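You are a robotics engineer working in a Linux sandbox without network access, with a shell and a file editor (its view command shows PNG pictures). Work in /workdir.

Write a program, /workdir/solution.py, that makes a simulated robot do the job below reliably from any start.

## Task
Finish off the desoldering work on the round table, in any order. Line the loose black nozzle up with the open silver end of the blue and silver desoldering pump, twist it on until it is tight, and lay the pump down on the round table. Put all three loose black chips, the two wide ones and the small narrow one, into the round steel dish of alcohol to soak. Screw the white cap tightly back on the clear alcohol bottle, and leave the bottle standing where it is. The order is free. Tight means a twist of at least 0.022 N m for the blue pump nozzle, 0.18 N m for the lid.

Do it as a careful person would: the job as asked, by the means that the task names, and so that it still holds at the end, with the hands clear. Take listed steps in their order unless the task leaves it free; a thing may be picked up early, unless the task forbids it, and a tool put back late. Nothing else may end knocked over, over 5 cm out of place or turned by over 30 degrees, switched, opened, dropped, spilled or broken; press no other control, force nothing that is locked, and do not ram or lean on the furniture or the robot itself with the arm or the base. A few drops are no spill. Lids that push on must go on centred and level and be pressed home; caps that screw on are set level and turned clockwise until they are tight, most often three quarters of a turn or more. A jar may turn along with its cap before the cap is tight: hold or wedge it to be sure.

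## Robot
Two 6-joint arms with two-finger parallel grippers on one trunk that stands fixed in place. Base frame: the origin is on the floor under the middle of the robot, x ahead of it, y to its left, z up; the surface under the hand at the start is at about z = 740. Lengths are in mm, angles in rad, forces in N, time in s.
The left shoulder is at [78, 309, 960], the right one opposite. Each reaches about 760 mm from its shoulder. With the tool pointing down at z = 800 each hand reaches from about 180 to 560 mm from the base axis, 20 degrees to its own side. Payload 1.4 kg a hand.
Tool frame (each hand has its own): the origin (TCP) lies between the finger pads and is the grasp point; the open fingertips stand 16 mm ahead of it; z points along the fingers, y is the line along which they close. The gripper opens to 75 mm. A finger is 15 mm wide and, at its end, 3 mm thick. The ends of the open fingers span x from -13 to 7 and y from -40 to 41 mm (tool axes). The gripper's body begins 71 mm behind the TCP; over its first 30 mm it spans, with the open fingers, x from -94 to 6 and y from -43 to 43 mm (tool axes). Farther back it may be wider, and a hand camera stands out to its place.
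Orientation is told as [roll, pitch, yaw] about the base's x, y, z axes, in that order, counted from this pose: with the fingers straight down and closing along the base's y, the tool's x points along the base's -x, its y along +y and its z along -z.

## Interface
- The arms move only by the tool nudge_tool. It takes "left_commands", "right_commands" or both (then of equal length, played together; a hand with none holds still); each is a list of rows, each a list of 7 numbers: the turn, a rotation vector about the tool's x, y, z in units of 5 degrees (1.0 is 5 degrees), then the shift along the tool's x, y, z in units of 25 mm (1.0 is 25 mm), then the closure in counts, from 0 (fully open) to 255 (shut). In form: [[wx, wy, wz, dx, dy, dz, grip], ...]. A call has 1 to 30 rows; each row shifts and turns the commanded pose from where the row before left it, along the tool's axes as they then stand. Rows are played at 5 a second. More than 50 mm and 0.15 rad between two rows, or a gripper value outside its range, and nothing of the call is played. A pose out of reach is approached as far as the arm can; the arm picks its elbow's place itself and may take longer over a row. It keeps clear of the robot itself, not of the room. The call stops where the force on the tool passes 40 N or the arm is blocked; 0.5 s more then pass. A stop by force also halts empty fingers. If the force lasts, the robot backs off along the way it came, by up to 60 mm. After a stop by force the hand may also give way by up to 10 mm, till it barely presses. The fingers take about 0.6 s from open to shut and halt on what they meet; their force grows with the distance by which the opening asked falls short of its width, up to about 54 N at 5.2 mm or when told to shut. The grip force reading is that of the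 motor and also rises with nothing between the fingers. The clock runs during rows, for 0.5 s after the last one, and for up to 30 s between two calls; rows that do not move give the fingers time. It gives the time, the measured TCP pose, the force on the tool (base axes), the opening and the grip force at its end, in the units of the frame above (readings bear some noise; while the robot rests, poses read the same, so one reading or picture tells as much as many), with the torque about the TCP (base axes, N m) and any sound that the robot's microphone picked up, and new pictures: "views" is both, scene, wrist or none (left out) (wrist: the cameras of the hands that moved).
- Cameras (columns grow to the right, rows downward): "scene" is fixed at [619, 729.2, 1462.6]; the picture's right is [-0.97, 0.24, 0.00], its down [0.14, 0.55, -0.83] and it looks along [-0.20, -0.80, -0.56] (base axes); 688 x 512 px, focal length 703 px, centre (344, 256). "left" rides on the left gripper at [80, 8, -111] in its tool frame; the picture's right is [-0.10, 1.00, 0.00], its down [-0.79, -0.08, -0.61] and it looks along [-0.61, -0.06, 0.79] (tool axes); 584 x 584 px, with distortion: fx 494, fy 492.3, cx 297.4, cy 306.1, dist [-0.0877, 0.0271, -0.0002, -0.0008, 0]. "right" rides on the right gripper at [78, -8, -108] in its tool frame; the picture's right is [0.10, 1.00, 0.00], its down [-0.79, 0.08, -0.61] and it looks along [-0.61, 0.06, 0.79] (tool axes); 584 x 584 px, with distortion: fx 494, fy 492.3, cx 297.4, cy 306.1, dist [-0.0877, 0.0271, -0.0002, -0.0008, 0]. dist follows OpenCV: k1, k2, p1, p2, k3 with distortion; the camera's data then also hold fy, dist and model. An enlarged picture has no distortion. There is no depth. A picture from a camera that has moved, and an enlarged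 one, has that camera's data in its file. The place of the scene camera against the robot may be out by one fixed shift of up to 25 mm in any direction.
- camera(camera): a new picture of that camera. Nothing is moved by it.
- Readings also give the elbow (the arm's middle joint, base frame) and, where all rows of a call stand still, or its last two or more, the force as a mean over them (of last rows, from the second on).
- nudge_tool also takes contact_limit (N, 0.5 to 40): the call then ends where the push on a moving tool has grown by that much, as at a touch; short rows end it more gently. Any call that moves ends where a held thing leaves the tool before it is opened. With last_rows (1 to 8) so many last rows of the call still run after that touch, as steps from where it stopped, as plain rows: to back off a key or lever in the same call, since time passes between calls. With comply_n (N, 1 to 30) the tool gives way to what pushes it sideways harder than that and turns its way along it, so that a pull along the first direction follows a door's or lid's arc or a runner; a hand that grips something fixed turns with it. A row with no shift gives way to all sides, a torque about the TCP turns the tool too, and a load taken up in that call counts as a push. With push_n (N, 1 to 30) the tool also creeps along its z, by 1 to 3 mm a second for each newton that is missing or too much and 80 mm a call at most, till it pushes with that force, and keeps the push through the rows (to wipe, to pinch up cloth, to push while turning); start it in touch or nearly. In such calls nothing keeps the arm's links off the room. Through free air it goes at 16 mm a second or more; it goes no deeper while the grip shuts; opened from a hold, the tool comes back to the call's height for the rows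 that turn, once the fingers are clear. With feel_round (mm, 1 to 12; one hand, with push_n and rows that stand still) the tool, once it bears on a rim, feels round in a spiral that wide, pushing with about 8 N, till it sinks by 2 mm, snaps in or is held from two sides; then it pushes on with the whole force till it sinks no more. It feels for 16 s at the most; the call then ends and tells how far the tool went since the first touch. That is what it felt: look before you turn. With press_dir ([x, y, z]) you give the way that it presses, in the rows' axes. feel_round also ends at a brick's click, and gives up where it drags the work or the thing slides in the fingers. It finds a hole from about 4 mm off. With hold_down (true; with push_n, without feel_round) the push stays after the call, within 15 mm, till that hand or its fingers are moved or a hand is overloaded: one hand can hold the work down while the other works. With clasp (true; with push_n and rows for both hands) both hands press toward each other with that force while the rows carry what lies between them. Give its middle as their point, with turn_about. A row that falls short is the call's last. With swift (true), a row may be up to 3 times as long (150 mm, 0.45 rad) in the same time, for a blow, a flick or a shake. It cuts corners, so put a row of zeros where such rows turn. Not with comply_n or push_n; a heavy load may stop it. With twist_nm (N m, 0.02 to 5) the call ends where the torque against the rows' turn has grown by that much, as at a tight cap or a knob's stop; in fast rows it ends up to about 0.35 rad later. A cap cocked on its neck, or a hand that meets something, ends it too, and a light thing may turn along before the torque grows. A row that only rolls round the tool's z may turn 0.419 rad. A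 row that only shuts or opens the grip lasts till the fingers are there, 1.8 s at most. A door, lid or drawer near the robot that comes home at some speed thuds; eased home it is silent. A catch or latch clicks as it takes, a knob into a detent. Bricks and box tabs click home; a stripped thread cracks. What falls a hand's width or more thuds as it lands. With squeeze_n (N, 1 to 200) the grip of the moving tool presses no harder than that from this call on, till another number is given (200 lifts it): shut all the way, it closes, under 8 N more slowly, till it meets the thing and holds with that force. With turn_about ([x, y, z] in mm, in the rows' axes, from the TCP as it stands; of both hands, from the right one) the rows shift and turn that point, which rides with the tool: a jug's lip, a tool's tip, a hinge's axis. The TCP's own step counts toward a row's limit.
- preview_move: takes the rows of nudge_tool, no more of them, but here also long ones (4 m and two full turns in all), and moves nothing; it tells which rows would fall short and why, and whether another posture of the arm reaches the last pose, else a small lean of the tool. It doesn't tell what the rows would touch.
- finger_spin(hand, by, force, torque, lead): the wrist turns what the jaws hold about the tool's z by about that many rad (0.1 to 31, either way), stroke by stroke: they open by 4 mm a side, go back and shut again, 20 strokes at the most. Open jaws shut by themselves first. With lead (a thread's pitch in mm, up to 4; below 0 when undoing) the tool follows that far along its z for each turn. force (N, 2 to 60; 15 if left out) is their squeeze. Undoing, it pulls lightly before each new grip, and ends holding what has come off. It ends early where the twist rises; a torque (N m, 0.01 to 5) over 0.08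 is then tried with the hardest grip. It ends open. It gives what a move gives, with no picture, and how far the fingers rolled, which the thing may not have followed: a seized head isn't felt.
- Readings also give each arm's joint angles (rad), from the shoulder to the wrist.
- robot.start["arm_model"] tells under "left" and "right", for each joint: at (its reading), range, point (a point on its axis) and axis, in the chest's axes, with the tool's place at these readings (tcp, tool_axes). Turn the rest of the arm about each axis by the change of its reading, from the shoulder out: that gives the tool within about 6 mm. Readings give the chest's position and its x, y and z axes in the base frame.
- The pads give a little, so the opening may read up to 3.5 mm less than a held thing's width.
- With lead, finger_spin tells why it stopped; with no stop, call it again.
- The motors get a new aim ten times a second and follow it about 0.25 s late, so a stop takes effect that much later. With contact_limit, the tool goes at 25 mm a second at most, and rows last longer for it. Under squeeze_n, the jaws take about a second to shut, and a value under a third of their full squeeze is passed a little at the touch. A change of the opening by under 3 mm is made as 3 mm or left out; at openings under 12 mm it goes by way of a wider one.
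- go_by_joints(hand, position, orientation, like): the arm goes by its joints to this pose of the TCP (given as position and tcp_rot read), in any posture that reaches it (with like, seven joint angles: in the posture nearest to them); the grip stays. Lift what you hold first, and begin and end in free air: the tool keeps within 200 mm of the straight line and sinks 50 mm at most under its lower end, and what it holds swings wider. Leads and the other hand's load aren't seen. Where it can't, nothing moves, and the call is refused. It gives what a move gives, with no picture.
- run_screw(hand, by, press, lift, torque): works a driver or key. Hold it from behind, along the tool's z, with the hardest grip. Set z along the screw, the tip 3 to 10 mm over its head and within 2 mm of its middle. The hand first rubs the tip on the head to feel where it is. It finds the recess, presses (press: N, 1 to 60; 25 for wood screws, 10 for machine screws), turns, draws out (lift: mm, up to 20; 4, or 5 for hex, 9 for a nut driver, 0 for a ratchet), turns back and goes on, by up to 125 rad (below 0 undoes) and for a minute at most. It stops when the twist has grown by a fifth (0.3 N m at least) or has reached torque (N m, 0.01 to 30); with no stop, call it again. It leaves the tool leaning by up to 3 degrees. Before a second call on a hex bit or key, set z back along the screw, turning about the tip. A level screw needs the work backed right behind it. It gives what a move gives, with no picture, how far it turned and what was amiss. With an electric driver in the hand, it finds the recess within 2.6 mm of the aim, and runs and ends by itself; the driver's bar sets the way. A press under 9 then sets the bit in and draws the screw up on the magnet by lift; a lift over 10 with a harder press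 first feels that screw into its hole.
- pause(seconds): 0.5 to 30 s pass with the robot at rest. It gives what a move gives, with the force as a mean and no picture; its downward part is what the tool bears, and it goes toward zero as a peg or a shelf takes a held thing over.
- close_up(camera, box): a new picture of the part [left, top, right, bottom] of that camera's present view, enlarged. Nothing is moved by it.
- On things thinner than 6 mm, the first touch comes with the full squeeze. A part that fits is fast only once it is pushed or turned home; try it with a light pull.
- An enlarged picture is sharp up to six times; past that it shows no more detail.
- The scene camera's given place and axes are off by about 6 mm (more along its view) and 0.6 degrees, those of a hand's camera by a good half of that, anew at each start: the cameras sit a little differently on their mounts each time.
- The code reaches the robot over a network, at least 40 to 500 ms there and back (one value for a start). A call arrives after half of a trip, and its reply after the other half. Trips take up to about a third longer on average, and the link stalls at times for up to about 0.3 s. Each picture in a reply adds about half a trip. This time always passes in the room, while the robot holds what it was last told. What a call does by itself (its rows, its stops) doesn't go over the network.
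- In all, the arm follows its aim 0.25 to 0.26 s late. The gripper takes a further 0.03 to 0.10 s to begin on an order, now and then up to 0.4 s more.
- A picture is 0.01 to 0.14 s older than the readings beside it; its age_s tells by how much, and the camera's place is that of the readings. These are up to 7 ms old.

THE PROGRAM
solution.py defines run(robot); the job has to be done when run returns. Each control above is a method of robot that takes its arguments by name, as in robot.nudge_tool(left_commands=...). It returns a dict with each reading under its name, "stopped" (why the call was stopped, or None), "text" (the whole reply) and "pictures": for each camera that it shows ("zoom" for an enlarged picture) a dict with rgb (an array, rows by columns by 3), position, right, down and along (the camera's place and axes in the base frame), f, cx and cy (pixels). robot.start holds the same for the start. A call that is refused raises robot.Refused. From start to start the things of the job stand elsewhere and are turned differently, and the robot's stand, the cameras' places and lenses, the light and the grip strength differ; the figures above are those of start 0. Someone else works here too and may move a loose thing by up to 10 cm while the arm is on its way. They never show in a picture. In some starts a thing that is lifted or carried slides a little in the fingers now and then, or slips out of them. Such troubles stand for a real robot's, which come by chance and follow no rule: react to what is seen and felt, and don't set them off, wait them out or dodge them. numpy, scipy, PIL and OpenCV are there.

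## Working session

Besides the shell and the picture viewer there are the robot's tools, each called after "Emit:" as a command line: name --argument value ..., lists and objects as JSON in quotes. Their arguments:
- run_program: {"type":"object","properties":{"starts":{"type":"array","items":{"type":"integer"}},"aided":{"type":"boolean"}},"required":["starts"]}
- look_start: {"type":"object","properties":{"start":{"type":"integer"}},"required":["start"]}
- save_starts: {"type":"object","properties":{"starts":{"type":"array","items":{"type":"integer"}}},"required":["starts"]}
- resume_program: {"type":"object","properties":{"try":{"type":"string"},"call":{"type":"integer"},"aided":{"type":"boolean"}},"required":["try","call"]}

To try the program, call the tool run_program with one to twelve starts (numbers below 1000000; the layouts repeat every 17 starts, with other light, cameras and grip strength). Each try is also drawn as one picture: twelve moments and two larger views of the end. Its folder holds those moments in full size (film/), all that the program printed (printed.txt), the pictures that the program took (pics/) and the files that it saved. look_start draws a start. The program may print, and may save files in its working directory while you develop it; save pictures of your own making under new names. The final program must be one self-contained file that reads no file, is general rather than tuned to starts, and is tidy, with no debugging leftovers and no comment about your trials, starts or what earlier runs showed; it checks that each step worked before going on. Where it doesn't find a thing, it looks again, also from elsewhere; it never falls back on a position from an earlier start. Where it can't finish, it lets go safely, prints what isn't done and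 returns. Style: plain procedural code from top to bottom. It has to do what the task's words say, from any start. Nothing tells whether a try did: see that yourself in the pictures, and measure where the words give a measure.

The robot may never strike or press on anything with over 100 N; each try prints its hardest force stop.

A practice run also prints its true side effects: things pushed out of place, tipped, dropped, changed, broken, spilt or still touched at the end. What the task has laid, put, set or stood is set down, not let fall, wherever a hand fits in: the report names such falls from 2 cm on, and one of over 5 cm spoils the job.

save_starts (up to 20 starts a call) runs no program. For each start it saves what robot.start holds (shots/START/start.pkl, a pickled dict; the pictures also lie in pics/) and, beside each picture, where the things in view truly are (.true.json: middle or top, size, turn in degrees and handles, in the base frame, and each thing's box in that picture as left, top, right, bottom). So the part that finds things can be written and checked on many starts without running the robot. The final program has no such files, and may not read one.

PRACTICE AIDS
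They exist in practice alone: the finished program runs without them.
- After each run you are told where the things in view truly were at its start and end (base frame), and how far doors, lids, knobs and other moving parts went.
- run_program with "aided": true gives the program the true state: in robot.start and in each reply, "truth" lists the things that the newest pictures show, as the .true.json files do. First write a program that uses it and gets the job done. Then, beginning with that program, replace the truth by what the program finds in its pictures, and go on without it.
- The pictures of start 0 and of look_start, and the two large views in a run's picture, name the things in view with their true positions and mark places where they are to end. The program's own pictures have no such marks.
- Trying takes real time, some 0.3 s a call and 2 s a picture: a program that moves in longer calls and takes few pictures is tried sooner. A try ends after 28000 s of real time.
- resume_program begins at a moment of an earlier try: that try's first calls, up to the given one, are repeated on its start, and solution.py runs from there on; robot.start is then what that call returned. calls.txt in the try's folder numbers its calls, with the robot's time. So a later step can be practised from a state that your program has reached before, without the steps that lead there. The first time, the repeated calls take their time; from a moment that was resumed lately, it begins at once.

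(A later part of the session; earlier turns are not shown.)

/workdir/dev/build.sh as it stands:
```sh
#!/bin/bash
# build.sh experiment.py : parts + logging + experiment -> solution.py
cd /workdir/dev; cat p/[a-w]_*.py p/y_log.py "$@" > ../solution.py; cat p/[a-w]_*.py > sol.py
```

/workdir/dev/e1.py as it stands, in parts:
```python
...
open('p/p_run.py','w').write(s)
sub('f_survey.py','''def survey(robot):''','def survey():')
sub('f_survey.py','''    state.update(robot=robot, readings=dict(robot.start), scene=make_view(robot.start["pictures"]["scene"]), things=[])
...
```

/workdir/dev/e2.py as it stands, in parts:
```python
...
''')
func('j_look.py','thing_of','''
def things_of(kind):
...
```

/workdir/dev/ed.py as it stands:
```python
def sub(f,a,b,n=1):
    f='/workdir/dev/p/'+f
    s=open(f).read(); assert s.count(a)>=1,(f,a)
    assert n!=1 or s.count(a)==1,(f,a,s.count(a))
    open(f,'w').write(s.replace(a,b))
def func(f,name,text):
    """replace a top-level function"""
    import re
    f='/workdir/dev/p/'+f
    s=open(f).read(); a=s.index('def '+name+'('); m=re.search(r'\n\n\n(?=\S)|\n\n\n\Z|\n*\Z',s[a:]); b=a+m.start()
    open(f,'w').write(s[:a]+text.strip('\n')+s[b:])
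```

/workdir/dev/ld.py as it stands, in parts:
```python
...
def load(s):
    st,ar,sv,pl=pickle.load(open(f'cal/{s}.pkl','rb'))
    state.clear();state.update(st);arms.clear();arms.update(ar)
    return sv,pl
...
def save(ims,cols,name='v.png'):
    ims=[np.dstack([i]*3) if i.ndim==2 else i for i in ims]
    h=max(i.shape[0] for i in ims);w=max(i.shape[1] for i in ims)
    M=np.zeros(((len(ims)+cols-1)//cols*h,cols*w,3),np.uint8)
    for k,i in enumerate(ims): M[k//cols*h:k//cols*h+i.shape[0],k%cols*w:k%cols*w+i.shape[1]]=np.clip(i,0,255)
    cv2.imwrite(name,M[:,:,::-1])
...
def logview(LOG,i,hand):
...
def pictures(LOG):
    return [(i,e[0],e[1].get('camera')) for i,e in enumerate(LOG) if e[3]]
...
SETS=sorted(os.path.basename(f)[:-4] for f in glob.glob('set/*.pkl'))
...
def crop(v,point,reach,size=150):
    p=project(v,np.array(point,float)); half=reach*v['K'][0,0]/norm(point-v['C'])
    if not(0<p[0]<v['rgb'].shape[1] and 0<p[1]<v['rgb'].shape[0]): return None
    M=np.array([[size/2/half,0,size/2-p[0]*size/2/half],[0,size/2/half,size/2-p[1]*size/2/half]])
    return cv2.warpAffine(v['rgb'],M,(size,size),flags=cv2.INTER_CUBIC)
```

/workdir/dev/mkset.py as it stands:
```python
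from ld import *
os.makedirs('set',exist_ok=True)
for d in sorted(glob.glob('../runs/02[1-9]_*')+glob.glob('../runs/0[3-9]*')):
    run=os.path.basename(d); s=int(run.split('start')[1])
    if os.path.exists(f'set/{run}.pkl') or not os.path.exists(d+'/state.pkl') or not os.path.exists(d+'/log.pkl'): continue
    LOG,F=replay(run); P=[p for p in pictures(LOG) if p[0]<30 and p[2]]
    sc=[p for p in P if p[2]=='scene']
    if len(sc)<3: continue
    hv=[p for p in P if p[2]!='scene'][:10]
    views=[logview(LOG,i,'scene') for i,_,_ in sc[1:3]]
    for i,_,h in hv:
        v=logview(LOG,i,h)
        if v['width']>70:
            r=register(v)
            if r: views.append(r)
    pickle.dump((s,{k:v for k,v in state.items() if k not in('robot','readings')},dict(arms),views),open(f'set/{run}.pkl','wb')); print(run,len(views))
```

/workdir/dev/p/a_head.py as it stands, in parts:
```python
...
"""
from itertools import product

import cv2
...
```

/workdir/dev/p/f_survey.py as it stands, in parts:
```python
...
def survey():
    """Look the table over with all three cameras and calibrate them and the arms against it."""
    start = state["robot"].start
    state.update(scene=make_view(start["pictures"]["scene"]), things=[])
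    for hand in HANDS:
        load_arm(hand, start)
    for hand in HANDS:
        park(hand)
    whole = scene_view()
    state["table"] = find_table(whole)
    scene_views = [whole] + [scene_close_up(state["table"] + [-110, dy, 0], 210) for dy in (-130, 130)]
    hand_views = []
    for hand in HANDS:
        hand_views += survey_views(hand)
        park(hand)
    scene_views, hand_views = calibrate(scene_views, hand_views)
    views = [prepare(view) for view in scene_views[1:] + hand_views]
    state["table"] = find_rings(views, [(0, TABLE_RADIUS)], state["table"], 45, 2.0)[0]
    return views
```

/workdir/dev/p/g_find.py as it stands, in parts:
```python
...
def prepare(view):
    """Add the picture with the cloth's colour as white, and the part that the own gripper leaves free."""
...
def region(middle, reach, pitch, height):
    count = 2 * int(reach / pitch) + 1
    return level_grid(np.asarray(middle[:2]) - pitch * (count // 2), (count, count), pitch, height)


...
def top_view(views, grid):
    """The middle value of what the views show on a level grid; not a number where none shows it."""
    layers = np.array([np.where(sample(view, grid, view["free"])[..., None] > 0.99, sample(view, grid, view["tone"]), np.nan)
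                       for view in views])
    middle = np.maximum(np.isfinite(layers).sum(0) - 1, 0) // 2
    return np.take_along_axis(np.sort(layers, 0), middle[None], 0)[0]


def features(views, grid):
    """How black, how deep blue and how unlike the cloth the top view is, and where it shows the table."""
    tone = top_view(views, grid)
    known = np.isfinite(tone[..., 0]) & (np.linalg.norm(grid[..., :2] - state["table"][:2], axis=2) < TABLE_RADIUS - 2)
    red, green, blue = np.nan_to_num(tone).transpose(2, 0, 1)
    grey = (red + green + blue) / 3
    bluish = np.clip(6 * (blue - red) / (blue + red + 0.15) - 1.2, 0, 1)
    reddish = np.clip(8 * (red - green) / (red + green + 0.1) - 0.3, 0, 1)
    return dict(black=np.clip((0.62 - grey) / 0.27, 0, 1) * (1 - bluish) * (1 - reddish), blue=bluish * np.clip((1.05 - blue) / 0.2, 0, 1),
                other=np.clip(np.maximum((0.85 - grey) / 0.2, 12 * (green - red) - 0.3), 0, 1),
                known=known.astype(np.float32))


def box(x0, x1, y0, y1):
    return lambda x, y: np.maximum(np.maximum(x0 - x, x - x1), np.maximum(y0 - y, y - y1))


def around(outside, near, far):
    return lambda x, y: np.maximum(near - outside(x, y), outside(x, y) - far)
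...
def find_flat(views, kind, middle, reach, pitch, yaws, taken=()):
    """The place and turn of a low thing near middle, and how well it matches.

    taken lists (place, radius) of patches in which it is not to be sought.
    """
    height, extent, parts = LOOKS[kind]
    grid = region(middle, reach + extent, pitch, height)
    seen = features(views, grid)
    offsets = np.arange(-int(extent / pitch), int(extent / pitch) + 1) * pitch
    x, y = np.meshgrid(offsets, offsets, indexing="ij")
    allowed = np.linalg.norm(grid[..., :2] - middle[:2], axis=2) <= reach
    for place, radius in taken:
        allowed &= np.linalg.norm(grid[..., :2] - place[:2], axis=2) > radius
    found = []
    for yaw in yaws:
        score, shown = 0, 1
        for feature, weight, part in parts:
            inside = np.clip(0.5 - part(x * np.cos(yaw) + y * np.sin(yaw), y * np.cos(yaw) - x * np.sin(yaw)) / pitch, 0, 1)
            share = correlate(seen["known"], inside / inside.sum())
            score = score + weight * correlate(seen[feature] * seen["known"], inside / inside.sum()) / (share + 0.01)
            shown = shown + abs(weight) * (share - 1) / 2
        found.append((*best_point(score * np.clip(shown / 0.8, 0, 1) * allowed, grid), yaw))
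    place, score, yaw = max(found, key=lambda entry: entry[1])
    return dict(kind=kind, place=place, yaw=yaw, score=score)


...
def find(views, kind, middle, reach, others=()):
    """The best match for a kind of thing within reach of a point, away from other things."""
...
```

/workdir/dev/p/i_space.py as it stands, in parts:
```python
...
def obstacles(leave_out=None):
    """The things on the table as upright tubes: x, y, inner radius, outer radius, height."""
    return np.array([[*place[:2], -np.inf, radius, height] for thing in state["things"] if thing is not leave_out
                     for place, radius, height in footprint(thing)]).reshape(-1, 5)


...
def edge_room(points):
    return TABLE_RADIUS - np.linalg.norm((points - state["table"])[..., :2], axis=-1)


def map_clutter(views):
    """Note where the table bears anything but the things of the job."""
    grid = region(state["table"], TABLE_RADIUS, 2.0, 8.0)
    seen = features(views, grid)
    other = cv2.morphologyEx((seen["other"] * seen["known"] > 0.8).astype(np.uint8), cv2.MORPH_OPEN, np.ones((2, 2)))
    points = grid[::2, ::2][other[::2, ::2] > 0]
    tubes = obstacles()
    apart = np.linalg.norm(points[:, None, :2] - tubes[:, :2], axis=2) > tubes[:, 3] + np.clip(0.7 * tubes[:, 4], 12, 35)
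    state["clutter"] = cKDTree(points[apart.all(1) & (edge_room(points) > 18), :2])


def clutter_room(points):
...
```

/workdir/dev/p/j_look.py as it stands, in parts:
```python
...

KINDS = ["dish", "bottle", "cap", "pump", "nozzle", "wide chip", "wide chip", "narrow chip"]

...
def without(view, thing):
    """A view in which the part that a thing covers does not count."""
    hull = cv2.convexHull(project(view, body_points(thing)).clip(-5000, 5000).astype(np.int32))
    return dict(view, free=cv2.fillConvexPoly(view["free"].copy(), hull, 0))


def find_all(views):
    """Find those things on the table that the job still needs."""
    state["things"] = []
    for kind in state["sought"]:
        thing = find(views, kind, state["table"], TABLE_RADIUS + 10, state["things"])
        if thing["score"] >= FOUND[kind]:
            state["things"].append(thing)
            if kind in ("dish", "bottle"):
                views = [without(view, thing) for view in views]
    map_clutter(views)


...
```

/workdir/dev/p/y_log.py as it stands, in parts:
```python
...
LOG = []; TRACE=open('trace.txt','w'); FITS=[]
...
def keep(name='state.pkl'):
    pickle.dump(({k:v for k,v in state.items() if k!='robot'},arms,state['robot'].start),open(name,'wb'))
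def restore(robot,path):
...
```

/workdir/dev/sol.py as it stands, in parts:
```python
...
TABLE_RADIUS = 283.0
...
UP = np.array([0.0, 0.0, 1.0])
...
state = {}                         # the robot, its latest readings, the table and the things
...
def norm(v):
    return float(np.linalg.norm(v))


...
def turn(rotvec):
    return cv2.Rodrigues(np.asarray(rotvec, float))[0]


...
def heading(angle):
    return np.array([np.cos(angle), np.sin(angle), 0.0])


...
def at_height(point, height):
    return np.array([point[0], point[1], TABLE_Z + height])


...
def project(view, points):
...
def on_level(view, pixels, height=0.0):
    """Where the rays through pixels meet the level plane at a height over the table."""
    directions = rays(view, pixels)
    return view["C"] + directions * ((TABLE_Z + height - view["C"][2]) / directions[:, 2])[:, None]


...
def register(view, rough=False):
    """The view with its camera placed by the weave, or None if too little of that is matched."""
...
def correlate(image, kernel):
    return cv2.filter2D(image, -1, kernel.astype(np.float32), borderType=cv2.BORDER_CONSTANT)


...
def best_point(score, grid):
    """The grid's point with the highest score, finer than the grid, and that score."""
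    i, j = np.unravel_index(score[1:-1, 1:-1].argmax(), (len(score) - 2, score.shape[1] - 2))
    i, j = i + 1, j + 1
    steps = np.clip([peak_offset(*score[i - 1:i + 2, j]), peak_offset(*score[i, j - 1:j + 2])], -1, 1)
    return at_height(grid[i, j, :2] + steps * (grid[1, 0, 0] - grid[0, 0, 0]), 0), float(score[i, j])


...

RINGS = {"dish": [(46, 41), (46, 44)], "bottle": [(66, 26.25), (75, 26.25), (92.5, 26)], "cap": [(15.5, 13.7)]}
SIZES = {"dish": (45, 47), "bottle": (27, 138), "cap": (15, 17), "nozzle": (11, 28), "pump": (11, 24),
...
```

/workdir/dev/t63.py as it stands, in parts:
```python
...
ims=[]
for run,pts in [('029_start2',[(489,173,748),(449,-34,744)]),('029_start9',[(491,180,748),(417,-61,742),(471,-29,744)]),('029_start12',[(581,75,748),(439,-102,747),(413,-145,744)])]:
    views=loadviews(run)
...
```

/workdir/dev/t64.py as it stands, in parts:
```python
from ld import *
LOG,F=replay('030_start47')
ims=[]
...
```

```bash
cd /workdir/dev; python3 mkset.py; cat > e3.py <<'E'
from ed import *
func('g_find.py','features','''
def features(views, grid):
    """How black, how deep blue and how unlike the cloth the top view is, and where it shows the table.

    Black that is known to belong to the clutter does not count.
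    """
    tone = top_view(views, grid)
    known = np.isfinite(tone[..., 0]) & (np.linalg.norm(grid[..., :2] - state["table"][:2], axis=2) < TABLE_RADIUS - 2)
    red, green, blue = np.nan_to_num(tone).transpose(2, 0, 1)
    grey = (red + green + blue) / 3
    bluish = np.clip(6 * (blue - red) / (blue + red + 0.15) - 1.2, 0, 1)
    reddish = np.clip(8 * (red - green) / (red + green + 0.1) - 0.3, 0, 1)
    loose = np.isinf(state["black clutter"].query(grid[..., :2], distance_upper_bound=2.5)[0])
    return dict(black=np.clip((0.62 - grey) / 0.27, 0, 1) * (1 - bluish) * (1 - reddish) * loose,
                blue=bluish * np.clip((1.05 - blue) / 0.2, 0, 1),
                other=np.clip(np.maximum((0.85 - grey) / 0.2, 12 * (green - red) - 0.3), 0, 1),
                known=known.astype(np.float32))
''')
func('i_space.py','map_clutter','''
def map_clutter(views, complete):
    """Note where the table bears anything but the things of the job; when these are complete, also where that is black."""
    grid = region(state["table"], TABLE_RADIUS, 2.0, 8.0)
    seen, tubes = features(views, grid), obstacles()

    def apart(points):
        distances = np.linalg.norm(points[:, None, :2] - tubes[:, :2], axis=2)
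        return points[(distances > tubes[:, 3] + np.clip(0.7 * tubes[:, 4], 12, 35)).all(1)]

    other = cv2.morphologyEx((seen["other"] * seen["known"] > 0.8).astype(np.uint8), cv2.MORPH_OPEN, np.ones((2, 2)))
    points = apart(grid[::2, ::2][other[::2, ::2] > 0])
    state["clutter"] = cKDTree(points[edge_room(points) > 18, :2])
    if complete and not state["black clutter"].n:
        state["black clutter"] = cKDTree(apart(grid[seen["black"] * seen["known"] > 0.4])[:, :2])
''')
sub('j_look.py','    map_clutter(views)\n','    map_clutter(views, len(state["things"]) == len(KINDS))\n')
sub('f_survey.py','''things=[])
''','''things=[])
    state["black clutter"] = cKDTree(np.zeros((0, 2)))
''')
E
python3 e3.py; ./build.sh
cat >> ld.py <<'E'
_loadset,_loadviews,_replay,_loadp=loadset,loadviews,replay,loadp
def _bc(): state.setdefault('black clutter',cKDTree(np.zeros((0,2))))
def loadset(n): r=_loadset(n); _bc(); return r
def loadviews(*a): r=_loadviews(*a); _bc(); return r
def replay(*a): r=_replay(*a); _bc(); return r
def loadp(*a): r=_loadp(*a); _bc(); return r
def logsurvey(LOG,end):
    "views of the look_over_table that ended at call number end"
    P=[p for p in pictures(LOG) if p[0]<end and p[2]][-12:]
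    views=[]
    for i,_,h in P:
        v=logview(LOG,i,h)
        views.append(v if h=='scene' else register(v) or v)
    return [prepare(v) for v in views]
E
cat > t65.py <<'E'
from ld import *
def first(run):
    s,views=loadset(run); state['sought']=list(KINDS); find_all(views); return state['black clutter']
def show(views,ims):
    state['things']=[]
    for kind in ["dish", "bottle", "cap", "pump", "wide chip", "wide chip","nozzle","narrow chip","nozzle","narrow chip","wide chip"]:
        t=find(views,kind,state['table'],293,state['things']); state['things'].append(t)
        if kind in('dish','bottle'): views=[without(v,t) for v in views]
        print(kind[:3],t['place'][:2].round(),'%.2f'%t['score'],end=' | ')
        if kind=='cap': print(np.nanmedian(top_view(views,region(t['place'],5,1,15.5))).round(2),end='')
    print()
    g=region(state['table'],283,1.2,6); ims.append(features(views,g)['black']*255)
ims=[]
for run in ('029_start2','029_start9','029_start12'):
    bc=first(run); views=loadviews(run); state['black clutter']=bc; show(views,ims)
bc=first('030_start47'); LOG,F=replay('030_start47'); state['black clutter']=bc; show(logsurvey(LOG,213),ims)
save(ims,2)
E
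python3 t65.py
```

```text
028_start108 12
028_start110 12
028_start113 12
028_start118 12
028_start122 12
028_start127 12
029_start12 12
029_start2 12
029_start5 12
029_start9 12
030_start36 12
030_start43 12
030_start44 12
030_start46 12
030_start47 12
030_start48 12
030_start49 12
030_start52 12
030_start55 12
030_start56 12
dis [475. -87.] 0.73 | bot [389. 204.] 0.53 | cap [489. 173.] 0.71 | 1.21pum [339.  31.] 0.68 | wid [ 408. -193.] 0.86 | wid [390. -91.] 0.69 | noz [ 399. -126.] 0.84 | nar [449. -34.] 0.92 | noz [ 645. -218.] 0.48 | nar [425. 283.] 0.58 | wid [475. 295.] 0.23 | 
dis [510. -69.] 0.68 | bot [418. 187.] 0.48 | cap [491. 180.] 0.71 | 0.5pum [380.  54.] 0.75 | wid [417. -61.] 0.82 | wid [ 372. -110.] 0.74 | noz [ 397. -126.] 0.94 | nar [471. -29.] 0.80 | noz [469. -94.] 0.28 | nar [532.  30.] 0.44 | wid [471. -38.] 0.31 | 
dis [ 495. -100.] 0.68 | bot [478. 158.] 0.50 | cap [581.  75.] 0.62 | 0.44pum [390. -14.] 0.73 | wid [ 461. -243.] 0.81 | wid [ 464. -154.] 0.70 | noz [ 436. -108.] 0.56 | nar [ 415. -142.] 0.68 | noz [432. -98.] 0.50 | nar [661. -91.] 0.45 | wid [665. -66.] 0.26 | 
dis [544. -30.] 0.71 | bot [489. 273.] 0.48 | cap [663. 279.] 0.31 | 0.57pum [412.  91.] 0.73 | wid [503.  36.] 0.92 | wid [ 491. -129.] 0.89 | noz [ 609. -152.] 0.65 | nar [504. -88.] 0.81 | noz [822. 156.] 0.36 | nar [ 660. -161.] 0.76 | wid [687.  35.] 0.23 | 
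```

View /workdir/dev/v.png

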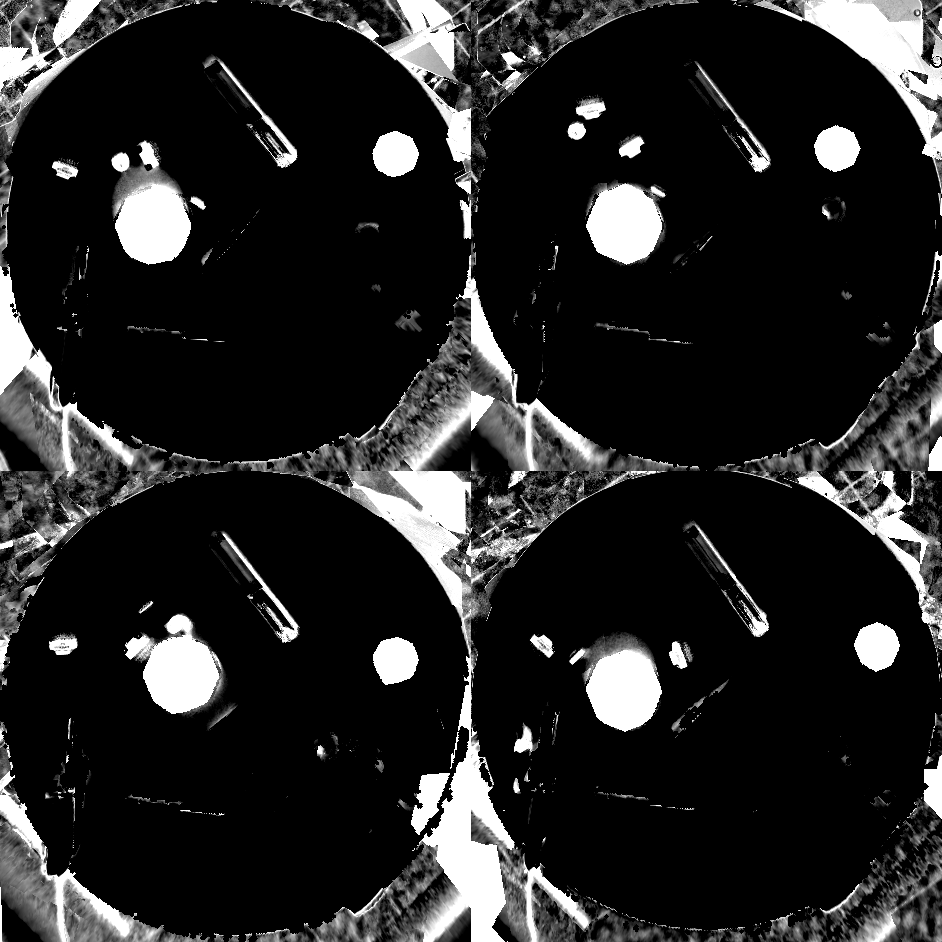

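```bash
cd /workdir/dev; cat > e4.py <<'E'
from ed import *
sub('g_find.py','''    """How black, how deep blue and how unlike the cloth the top view is, and where it shows the table.

    Black that is known to belong to the clutter does not count.
    """
''','''    """How black, how deep blue and how unlike the cloth the top view is, and where it shows the table."""
''')
sub('g_find.py','''    loose = np.isinf(state["black clutter"].query(grid[..., :2], distance_upper_bound=2.5)[0])
''','')
sub('g_find.py',' * (1 - reddish) * loose,',' * (1 - reddish),')
sub('g_find.py','''    allowed = np.linalg.norm(grid[..., :2] - middle[:2], axis=2) <= reach
''','''    allowed = np.linalg.norm(grid[..., :2] - middle[:2], axis=2) <= reach
    if taken and kind != "pump":
        allowed &= np.isinf(state["black clutter"].query(grid[..., :2], distance_upper_bound=5)[0])
''')
sub('g_find.py','''    taken lists (place, radius) of patches in which it is not to be sought.
''','''    taken lists (place, radius) of patches in which it is not to be sought; nor is a black thing then sought on black clutter.
''')
E
python3 e4.py; ./build.sh; python3 t65.py
```

```text
dis [475. -87.] 0.73 | bot [389. 204.] 0.53 | cap [489. 173.] 0.71 | 1.21pum [339.  31.] 0.68 | wid [ 408. -193.] 0.86 | wid [390. -91.] 0.69 | noz [ 399. -126.] 0.84 | nar [449. -34.] 0.92 | noz [ 645. -218.] 0.48 | nar [425. 283.] 0.58 | wid [ 599. -100.] 0.37 | 
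dis [510. -69.] 0.68 | bot [418. 187.] 0.48 | cap [491. 180.] 0.71 | 0.5pum [380.  54.] 0.75 | wid [417. -61.] 0.82 | wid [ 372. -110.] 0.74 | noz [ 397. -126.] 0.94 | nar [471. -29.] 0.80 | noz [469. -94.] 0.28 | nar [532.  30.] 0.44 | wid [ 549. -155.] 0.33 | 
dis [ 495. -100.] 0.68 | bot [478. 158.] 0.50 | cap [581.  75.] 0.62 | 0.44pum [390. -14.] 0.73 | wid [ 461. -243.] 0.81 | wid [ 464. -154.] 0.70 | noz [ 436. -108.] 0.56 | nar [ 415. -142.] 0.68 | noz [432. -98.] 0.50 | nar [660. -91.] 0.52 | wid [665. -65.] 0.27 | 
dis [544. -30.] 0.71 | bot [489. 273.] 0.48 | cap [663. 279.] 0.31 | 0.57pum [412.  91.] 0.73 | wid [503.  36.] 0.92 | wid [ 491. -129.] 0.89 | noz [ 608. -152.] 0.63 | nar [504. -88.] 0.81 | noz [501.  -7.] 0.32 | nar [ 660. -161.] 0.76 | wid [672. -20.] 0.44 | 
```

```bash
cd /workdir/dev; cat > e5.py <<'E'
from ed import *
sub('g_find.py','''    if taken and kind != "pump":
        allowed &= np.isinf(state["black clutter"].query(grid[..., :2], distance_upper_bound=5)[0])
''','')
sub('g_find.py','''; nor is a black thing then sought on black clutter.
''','''.  Black that the
    table showed without the things of the job does not count.
''')
sub('g_find.py','''    seen = features(views, grid)
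    offsets''','''    seen = features(views, grid)
    if state["bare"] and len(views) > 1:
        bare = features(state["bare"], grid)
        seen["black"] = np.maximum(seen["black"] - cv2.dilate(bare["black"] * bare["known"], np.ones((3, 3))), 0)
    offsets''')
func('i_space.py','map_clutter','''
def map_clutter(views):
    """Note where the table bears anything but the things of the job."""
    grid = region(state["table"], TABLE_RADIUS, 2.0, 8.0)
    seen = features(views, grid)
    other = cv2.morphologyEx((seen["other"] * seen["known"] > 0.8).astype(np.uint8), cv2.MORPH_OPEN, np.ones((2, 2)))
    points = grid[::2, ::2][other[::2, ::2] > 0]
    tubes = obstacles()
    apart = np.linalg.norm(points[:, None, :2] - tubes[:, :2], axis=2) > tubes[:, 3] + np.clip(0.7 * tubes[:, 4], 12, 35)
    state["clutter"] = cKDTree(points[apart.all(1) & (edge_room(points) > 18), :2])
''')
sub('j_look.py','    map_clutter(views, len(state["things"]) == len(KINDS))\n','''    map_clutter(views)
    if len(state["things"]) == len(KINDS) and not state["bare"]:
        state["bare"] = [reduce(without, state["things"], view) for view in views]
''')
sub('f_survey.py','''things=[])
    state["black clutter"] = cKDTree(np.zeros((0, 2)))
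''','''things=[], bare=[])
''')
sub('a_head.py','from itertools import product\n','from functools import reduce\nfrom itertools import product\n')
E
python3 e5.py; sed -i "s/def _bc(): .*/def _bc(): state.setdefault('bare',[])/" ld.py; sed -i "s/'black clutter'/'bare'/g" t65.py
sed -i "s/if k!='robot'},arms,state\['robot'\]/if k not in('robot','bare')},arms,state['robot']/" p/y_log.py; ./build.sh; python3 t65.py
```

```text
dis [475. -87.] 0.73 | bot [389. 204.] 0.53 | cap [489. 173.] 0.71 | 1.21pum [339.  31.] 0.68 | wid [ 408. -193.] 0.86 | wid [391. -91.] 0.71 | noz [ 399. -126.] 0.84 | nar [449. -34.] 0.93 | noz [ 645. -218.] 0.48 | nar [425. 283.] 0.58 | wid [477. 295.] 0.23 | 
dis [510. -69.] 0.68 | bot [418. 187.] 0.48 | cap [491. 180.] 0.71 | 0.5pum [380.  54.] 0.75 | wid [417. -61.] 0.82 | wid [ 372. -110.] 0.74 | noz [ 397. -126.] 0.94 | nar [472. -29.] 0.84 | noz [553. 310.] 0.34 | nar [531.  30.] 0.43 | wid [508. 314.] 0.15 | 
dis [ 495. -100.] 0.68 | bot [478. 158.] 0.50 | cap [581.  75.] 0.62 | 0.44pum [390. -14.] 0.73 | wid [ 461. -243.] 0.81 | wid [ 464. -154.] 0.70 | noz [ 436. -108.] 0.57 | nar [ 415. -142.] 0.68 | noz [434. -97.] 0.48 | nar [ 394. -276.] 0.27 | wid [ 399. -285.] 0.17 | 
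dis [544. -30.] 0.71 | bot [489. 273.] 0.48 | cap [663. 279.] 0.31 | 0.57pum [412.  91.] 0.73 | wid [503.  36.] 0.91 | wid [ 491. -129.] 0.89 | noz [ 609. -151.] 0.65 | nar [504. -88.] 0.92 | noz [ 599. -148.] 0.38 | nar [ 660. -161.] 0.76 | wid [ 585. -115.] 0.29 | 
```

```bash
cd /workdir/dev; cat > t66.py <<'E'
from ld import *
ims=[]
def row(views,p):
    c=[crop(v,np.array(p,float),35) for v in views]; c=[x for x in c if x is not None][-6:]
    g=region(np.array(p,float),35,70/150,p[2]-740); t=np.nan_to_num(top_view(views,g))*180; f=features(views,g)
    return c+[np.zeros((150,150,3))]*(6-len(c))+[t[:150,:150],np.dstack([f['black'],f['black'],1-f['known']])[:150,:150]*255]
s,v0=loadset('030_start47'); LOG,F=replay('030_start47'); v1=logsurvey(LOG,213)
ims+=row(v0,(660,-161,744))+row(v1,(660,-161,744))+row(v1,(608,-152,750))
s,v0=loadset('029_start2'); v1=loadviews('029_start2')
ims+=row(v1,(425,283,744))+row(v1,(645,-218,746))
save(ims,8)
E
python3 t66.py
```

```text
(no output)
```

View /workdir/dev/v.png

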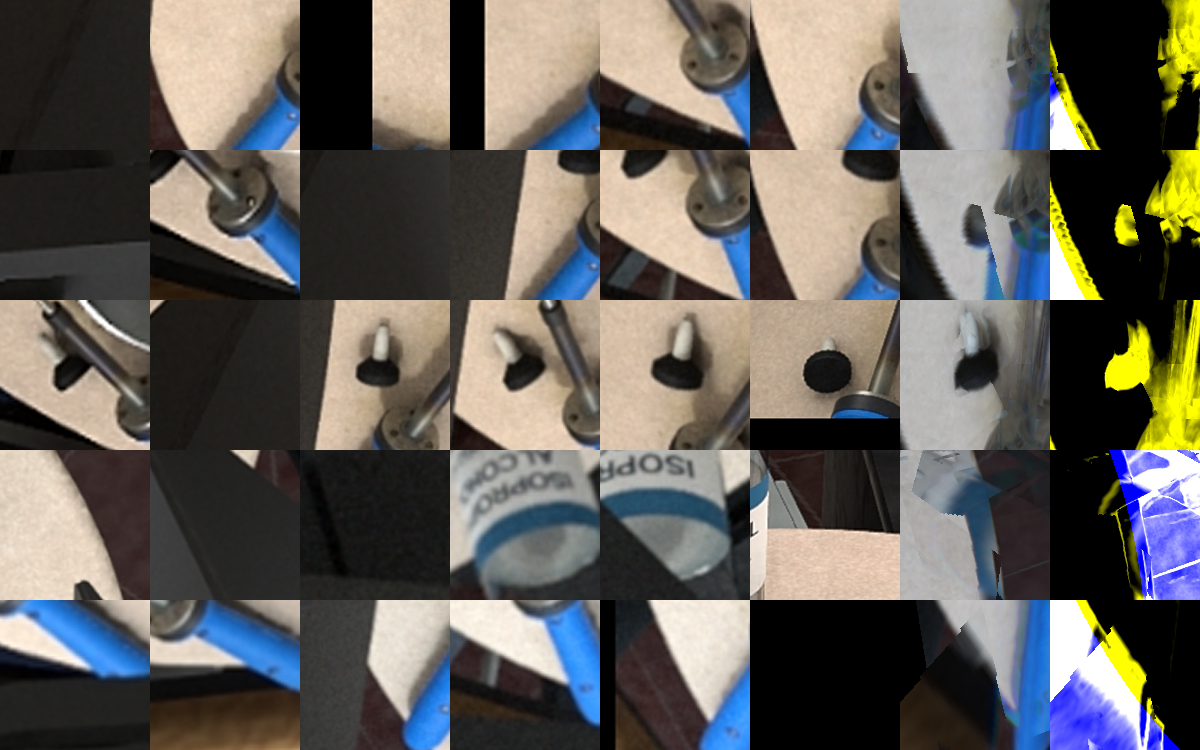

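```bash
cd /workdir/dev; cat > e6.py <<'E'
from ed import *
sub('g_find.py','''.  Black that the
    table showed without the things of the job does not count.
''','''.
''')
sub('g_find.py','''    if state["bare"] and len(views) > 1:
        bare = features(state["bare"], grid)
        seen["black"] = np.maximum(seen["black"] - cv2.dilate(bare["black"] * bare["known"], np.ones((3, 3))), 0)
''','')
sub('j_look.py','''    if len(state["things"]) == len(KINDS) and not state["bare"]:
        state["bare"] = [reduce(without, state["things"], view) for view in views]
''','')
sub('f_survey.py','things=[], bare=[])','things=[])')
sub('a_head.py','from functools import reduce\n','')
sub('g_find.py','''RINGS = {"dish"''','''NOZZLE_LYING = 1.92                # the tilt of a nozzle that rests on its ring and its tip


def find_nozzle_attitude(views, middle):
    """Whether the nozzle near a point stands or lies, and how, by the outline of its black part in each view."""
    pitch, level = 0.7, 7.0
    grid = region(middle, 36, pitch, level)
    parts = [(view, features([view], grid)) for view in views]
    parts = [(view, seen) for view, seen in parts if seen["known"].mean() > 0.3]
    black_part = np.array([radius * heading(angle) + along * UP for radius, along in ((9.9, -2.3), (9.9, 2.3), (3.2, 8.2))
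                           for angle in np.arange(16) * np.pi / 8])
    found = []
    for tilt, height, yaw in [(0.0, 2.3, 0.0)] + [(NOZZLE_LYING, 10.1, yaw) for yaw in np.arange(48) * np.pi / 24]:
        points = at_height(middle, height) + black_part @ (turn(yaw * UP) @ turn([0, tilt, 0])).T
        score, shown = np.zeros(grid.shape[:2]), 0.5
        for view, seen in parts:
            corners = (on_level(view, project(view, points), level) - middle)[:, 1::-1] / pitch + 40
            inside = cv2.fillConvexPoly(np.zeros((81, 81), np.uint8), cv2.convexHull(corners.round().astype(np.int32)), 1)
            outside = cv2.dilate(inside, np.ones((9, 9))) - inside
            kernel = inside / inside.sum() - outside / outside.sum()
            score += correlate((seen["black"] ** 2 - 0.5) * seen["known"], kernel)
            shown += correlate(seen["known"], np.abs(kernel) / 2)
        near = np.linalg.norm(grid[..., :2] - middle[:2], axis=2) < 14
        found.append((*best_point(score / shown * near, grid), tilt, yaw))
    place, score, tilt, yaw = max(found, key=lambda entry: entry[1])
    return dict(kind="nozzle", place=place, yaw=yaw, tilt=tilt, score=score)


RINGS = {"dish"''')
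E
python3 e6.py; ./build.sh; cat > t67.py <<'E'
from ld import *
import sol
def go_(name,views,extra=False):
    state['things']=[]
    for kind in ["dish", "bottle", "pump", "wide chip", "wide chip","nozzle"]+["nozzle"]*extra:
        t=find(views,kind,state['table'],293,state['things']); state['things'].append(t)
        if kind in('dish','bottle'): views=[without(v,t) for v in views]
        if kind=='nozzle':
            t0=time.time(); n=find_nozzle_attitude(views,t['place']); print(name,t['place'][:2].round(1),'%.2f'%t['score'],'->',n['place'][:2].round(1),'tilt',n['tilt'],'yaw %.0f'%np.degrees(n['yaw']),'%.2f'%n['score'],'%.1fs'%(time.time()-t0),flush=True)
            t['place']=n['place']
go_('12',loadviews('029_start12'),1)
LOG,F=replay('030_start47'); go_('47',logsurvey(LOG,213),1)
for n in SETS[::4]: go_(n,loadset(n)[1],1)
E
python3 t67.py; grep -o "p nozzle', [^)]*)" ../runs/030_start47/trace.txt | tail -1; python3 - <<'E'
import pickle
s,L,x=pickle.load(open('/workdir/runs/030_start47/log.pkl','rb'))
for i in range(190,213):
    for t in L[i][2].get('truth',[]):
        if 'nozzle' in t['name']: print(i,t)
E
```

```text
12 [ 435.7 -108. ] 0.56 -> [ 431.3 -105.5] tilt 1.92 yaw 30 0.59 0.9s
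12 [ 603.9 -218.8] 0.43 -> [ 609.  -223.9] tilt 0.0 yaw 0 0.28 0.6s
47 [ 608.4 -151.7] 0.63 -> [ 606.3 -151. ] tilt 1.92 yaw 202 0.69 0.6s
47 [ 707.8 -168. ] 0.45 -> [ 718.3 -175.7] tilt 0.0 yaw 0 0.23 0.2s
021_start17 [ 341.9 -126.6] 0.93 -> [ 342.3 -127.7] tilt 0.0 yaw 0 0.72 1.0s
021_start17 [433.4 -58.3] 0.46 -> [432.6 -58.6] tilt 1.92 yaw 180 0.37 1.3s
022_start25 [ 408. -116.] 0.95 -> [ 408.7 -117.1] tilt 0.0 yaw 0 0.74 1.1s
022_start25 [ 503.5 -118.1] 0.51 -> [ 502.2 -117.7] tilt 1.92 yaw 135 0.37 1.1s
024_start20 [325.6 -52.8] 0.93 -> [326.3 -53.5] tilt 0.0 yaw 0 0.71 1.0s
024_start20 [ 446.9 -118.2] 0.44 -> [ 446.2 -118.7] tilt 1.92 yaw 262 0.35 1.0s
024_start30 [360.5 -14.9] 0.95 -> [361.  -15.5] tilt 0.0 yaw 0 0.72 1.1s
024_start30 [503.5 -85.9] 0.44 -> [505.6 -87.3] tilt 0.0 yaw 0 0.34 0.8s
025_start35 [ 642.1 -180.2] 0.46 -> [ 647.8 -181.8] tilt 0.0 yaw 0 0.31 0.6s
025_start35 [ 558.6 -246.2] 0.45 -> [ 557.6 -250.3] tilt 0.0 yaw 0 0.41 0.5s
028_start110 [ 409.2 -114.2] 0.90 -> [ 409.9 -116. ] tilt 0.0 yaw 0 0.74 1.1s
028_start110 [ 504.3 -116.8] 0.49 -> [ 503.2 -116.6] tilt 1.92 yaw 135 0.34 1.1s
028_start127 [ 409.1 -113.7] 0.90 -> [ 409.7 -115. ] tilt 0.0 yaw 0 0.74 1.2s
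028_start127 [ 504.1 -115.8] 0.50 -> [ 503.  -115.7] tilt 1.92 yaw 128 0.36 1.3s
029_start9 [326.2 -52.4] 0.95 -> [326.8 -53.1] tilt 0.0 yaw 0 0.74 1.1s
029_start9 [ 545.1 -161. ] 0.45 -> [ 542.  -163.1] tilt 1.92 yaw 98 0.25 0.6s
030_start46 [ 337.8 -118. ] 0.94 -> [ 338.7 -118.7] tilt 0.0 yaw 0 0.76 1.2s
030_start46 [ 390. -136.] 0.54 -> [ 389.5 -135.9] tilt 1.92 yaw 142 0.40 1.2s
030_start52 [377.  -80.9] 0.95 -> [377.  -82.1] tilt 0.0 yaw 0 0.76 1.1s
030_start52 [ 640.6 -183.3] 0.43 -> [ 646.6 -184.2] tilt 0.0 yaw 0 0.28 0.8s
195 {'name': 'blue pump nozzle', 'centre': [605.0, -152.0, 747.0], 'size': [20.0, 20.0, 27.0], 'yaw': -75.0, 'tilt': 110, 'foot_top_z': [733.0, 761.0]}
196 {'name': 'blue pump nozzle', 'centre': [605.0, -152.0, 747.0], 'size': [20.0, 20.0, 27.0], 'yaw': -75.0, 'tilt': 110, 'foot_top_z': [733.0, 761.0]}
197 {'name': 'blue pump nozzle', 'centre': [605.0, -152.0, 747.0], 'size': [20.0, 20.0, 27.0], 'yaw': -75.0, 'tilt': 110, 'foot_top_z': [733.0, 761.0]}
198 {'name': 'blue pump nozzle', 'centre': [605.0, -152.0, 747.0], 'size': [20.0, 20.0, 27.0], 'yaw': -75.0, 'tilt': 110, 'foot_top_z': [733.0, 761.0]}
200 {'name': 'blue pump nozzle', 'centre': [605.0, -152.0, 747.0], 'size': [20.0, 20.0, 27.0], 'yaw': -75.0, 'tilt': 110, 'foot_top_z': [733.0, 761.0]}
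201 {'name': 'blue pump nozzle', 'centre': [605.0, -152.0, 747.0], 'size': [20.0, 20.0, 27.0], 'yaw': -75.0, 'tilt': 110, 'foot_top_z': [733.0, 761.0]}
202 {'name': 'blue pump nozzle', 'centre': [605.0, -152.0, 747.0], 'size': [20.0, 20.0, 27.0], 'yaw': -75.0, 'tilt': 110, 'foot_top_z': [733.0, 761.0]}
203 {'name': 'blue pump nozzle', 'centre': [605.0, -152.0, 747.0], 'size': [20.0, 20.0, 27.0], 'yaw': -75.0, 'tilt': 110, 'foot_top_z': [733.0, 761.0]}
204 {'name': 'blue pump nozzle', 'centre': [605.0, -152.0, 747.0], 'size': [20.0, 20.0, 27.0], 'yaw': -75.0, 'tilt': 110, 'foot_top_z': [733.0, 761.0]}
205 {'name': 'blue pump nozzle', 'centre': [605.0, -152.0, 747.0], 'size': [20.0, 20.0, 27.0], 'yaw': -75.0, 'tilt': 110, 'foot_top_z': [733.0, 761.0]}
206 {'name': 'blue pump nozzle', 'centre': [605.0, -152.0, 747.0], 'size': [20.0, 20.0, 27.0], 'yaw': -75.0, 'tilt': 110, 'foot_top_z': [733.0, 761.0]}
207 {'name': 'blue pump nozzle', 'centre': [605.0, -152.0, 747.0], 'size': [20.0, 20.0, 27.0], 'yaw': -75.0, 'tilt': 110, 'foot_top_z': [733.0, 761.0]}
208 {'name': 'blue pump nozzle', 'centre': [605.0, -152.0, 747.0], 'size': [20.0, 20.0, 27.0], 'yaw': -75.0, 'tilt': 110, 'foot_top_z': [733.0, 761.0]}
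209 {'name': 'blue pump nozzle', 'centre': [605.0, -152.0, 747.0], 'size': [20.0, 20.0, 27.0], 'yaw': -75.0, 'tilt': 110, 'foot_top_z': [733.0, 761.0]}
```

```bash
cd /workdir && ls && wc -l dev/p/*.py
```

```text
dev
pics
runs
shots
solution.py
start0
   72 dev/p/a_head.py
  112 dev/p/b_kin.py
  104 dev/p/c_move.py
   87 dev/p/d_view.py
   99 dev/p/e_cloth.py
  153 dev/p/f_survey.py
  210 dev/p/g_find.py
   96 dev/p/h_fit.py
  109 dev/p/i_space.py
   90 dev/p/j_look.py
  115 dev/p/k_pick.py
   89 dev/p/l_screw.py
  136 dev/p/m_cap.py
  157 dev/p/n_nozzle.py
   97 dev/p/o_chips.py
   55 dev/p/p_run.py
   77 dev/p/y_log.py
 1858 total
```

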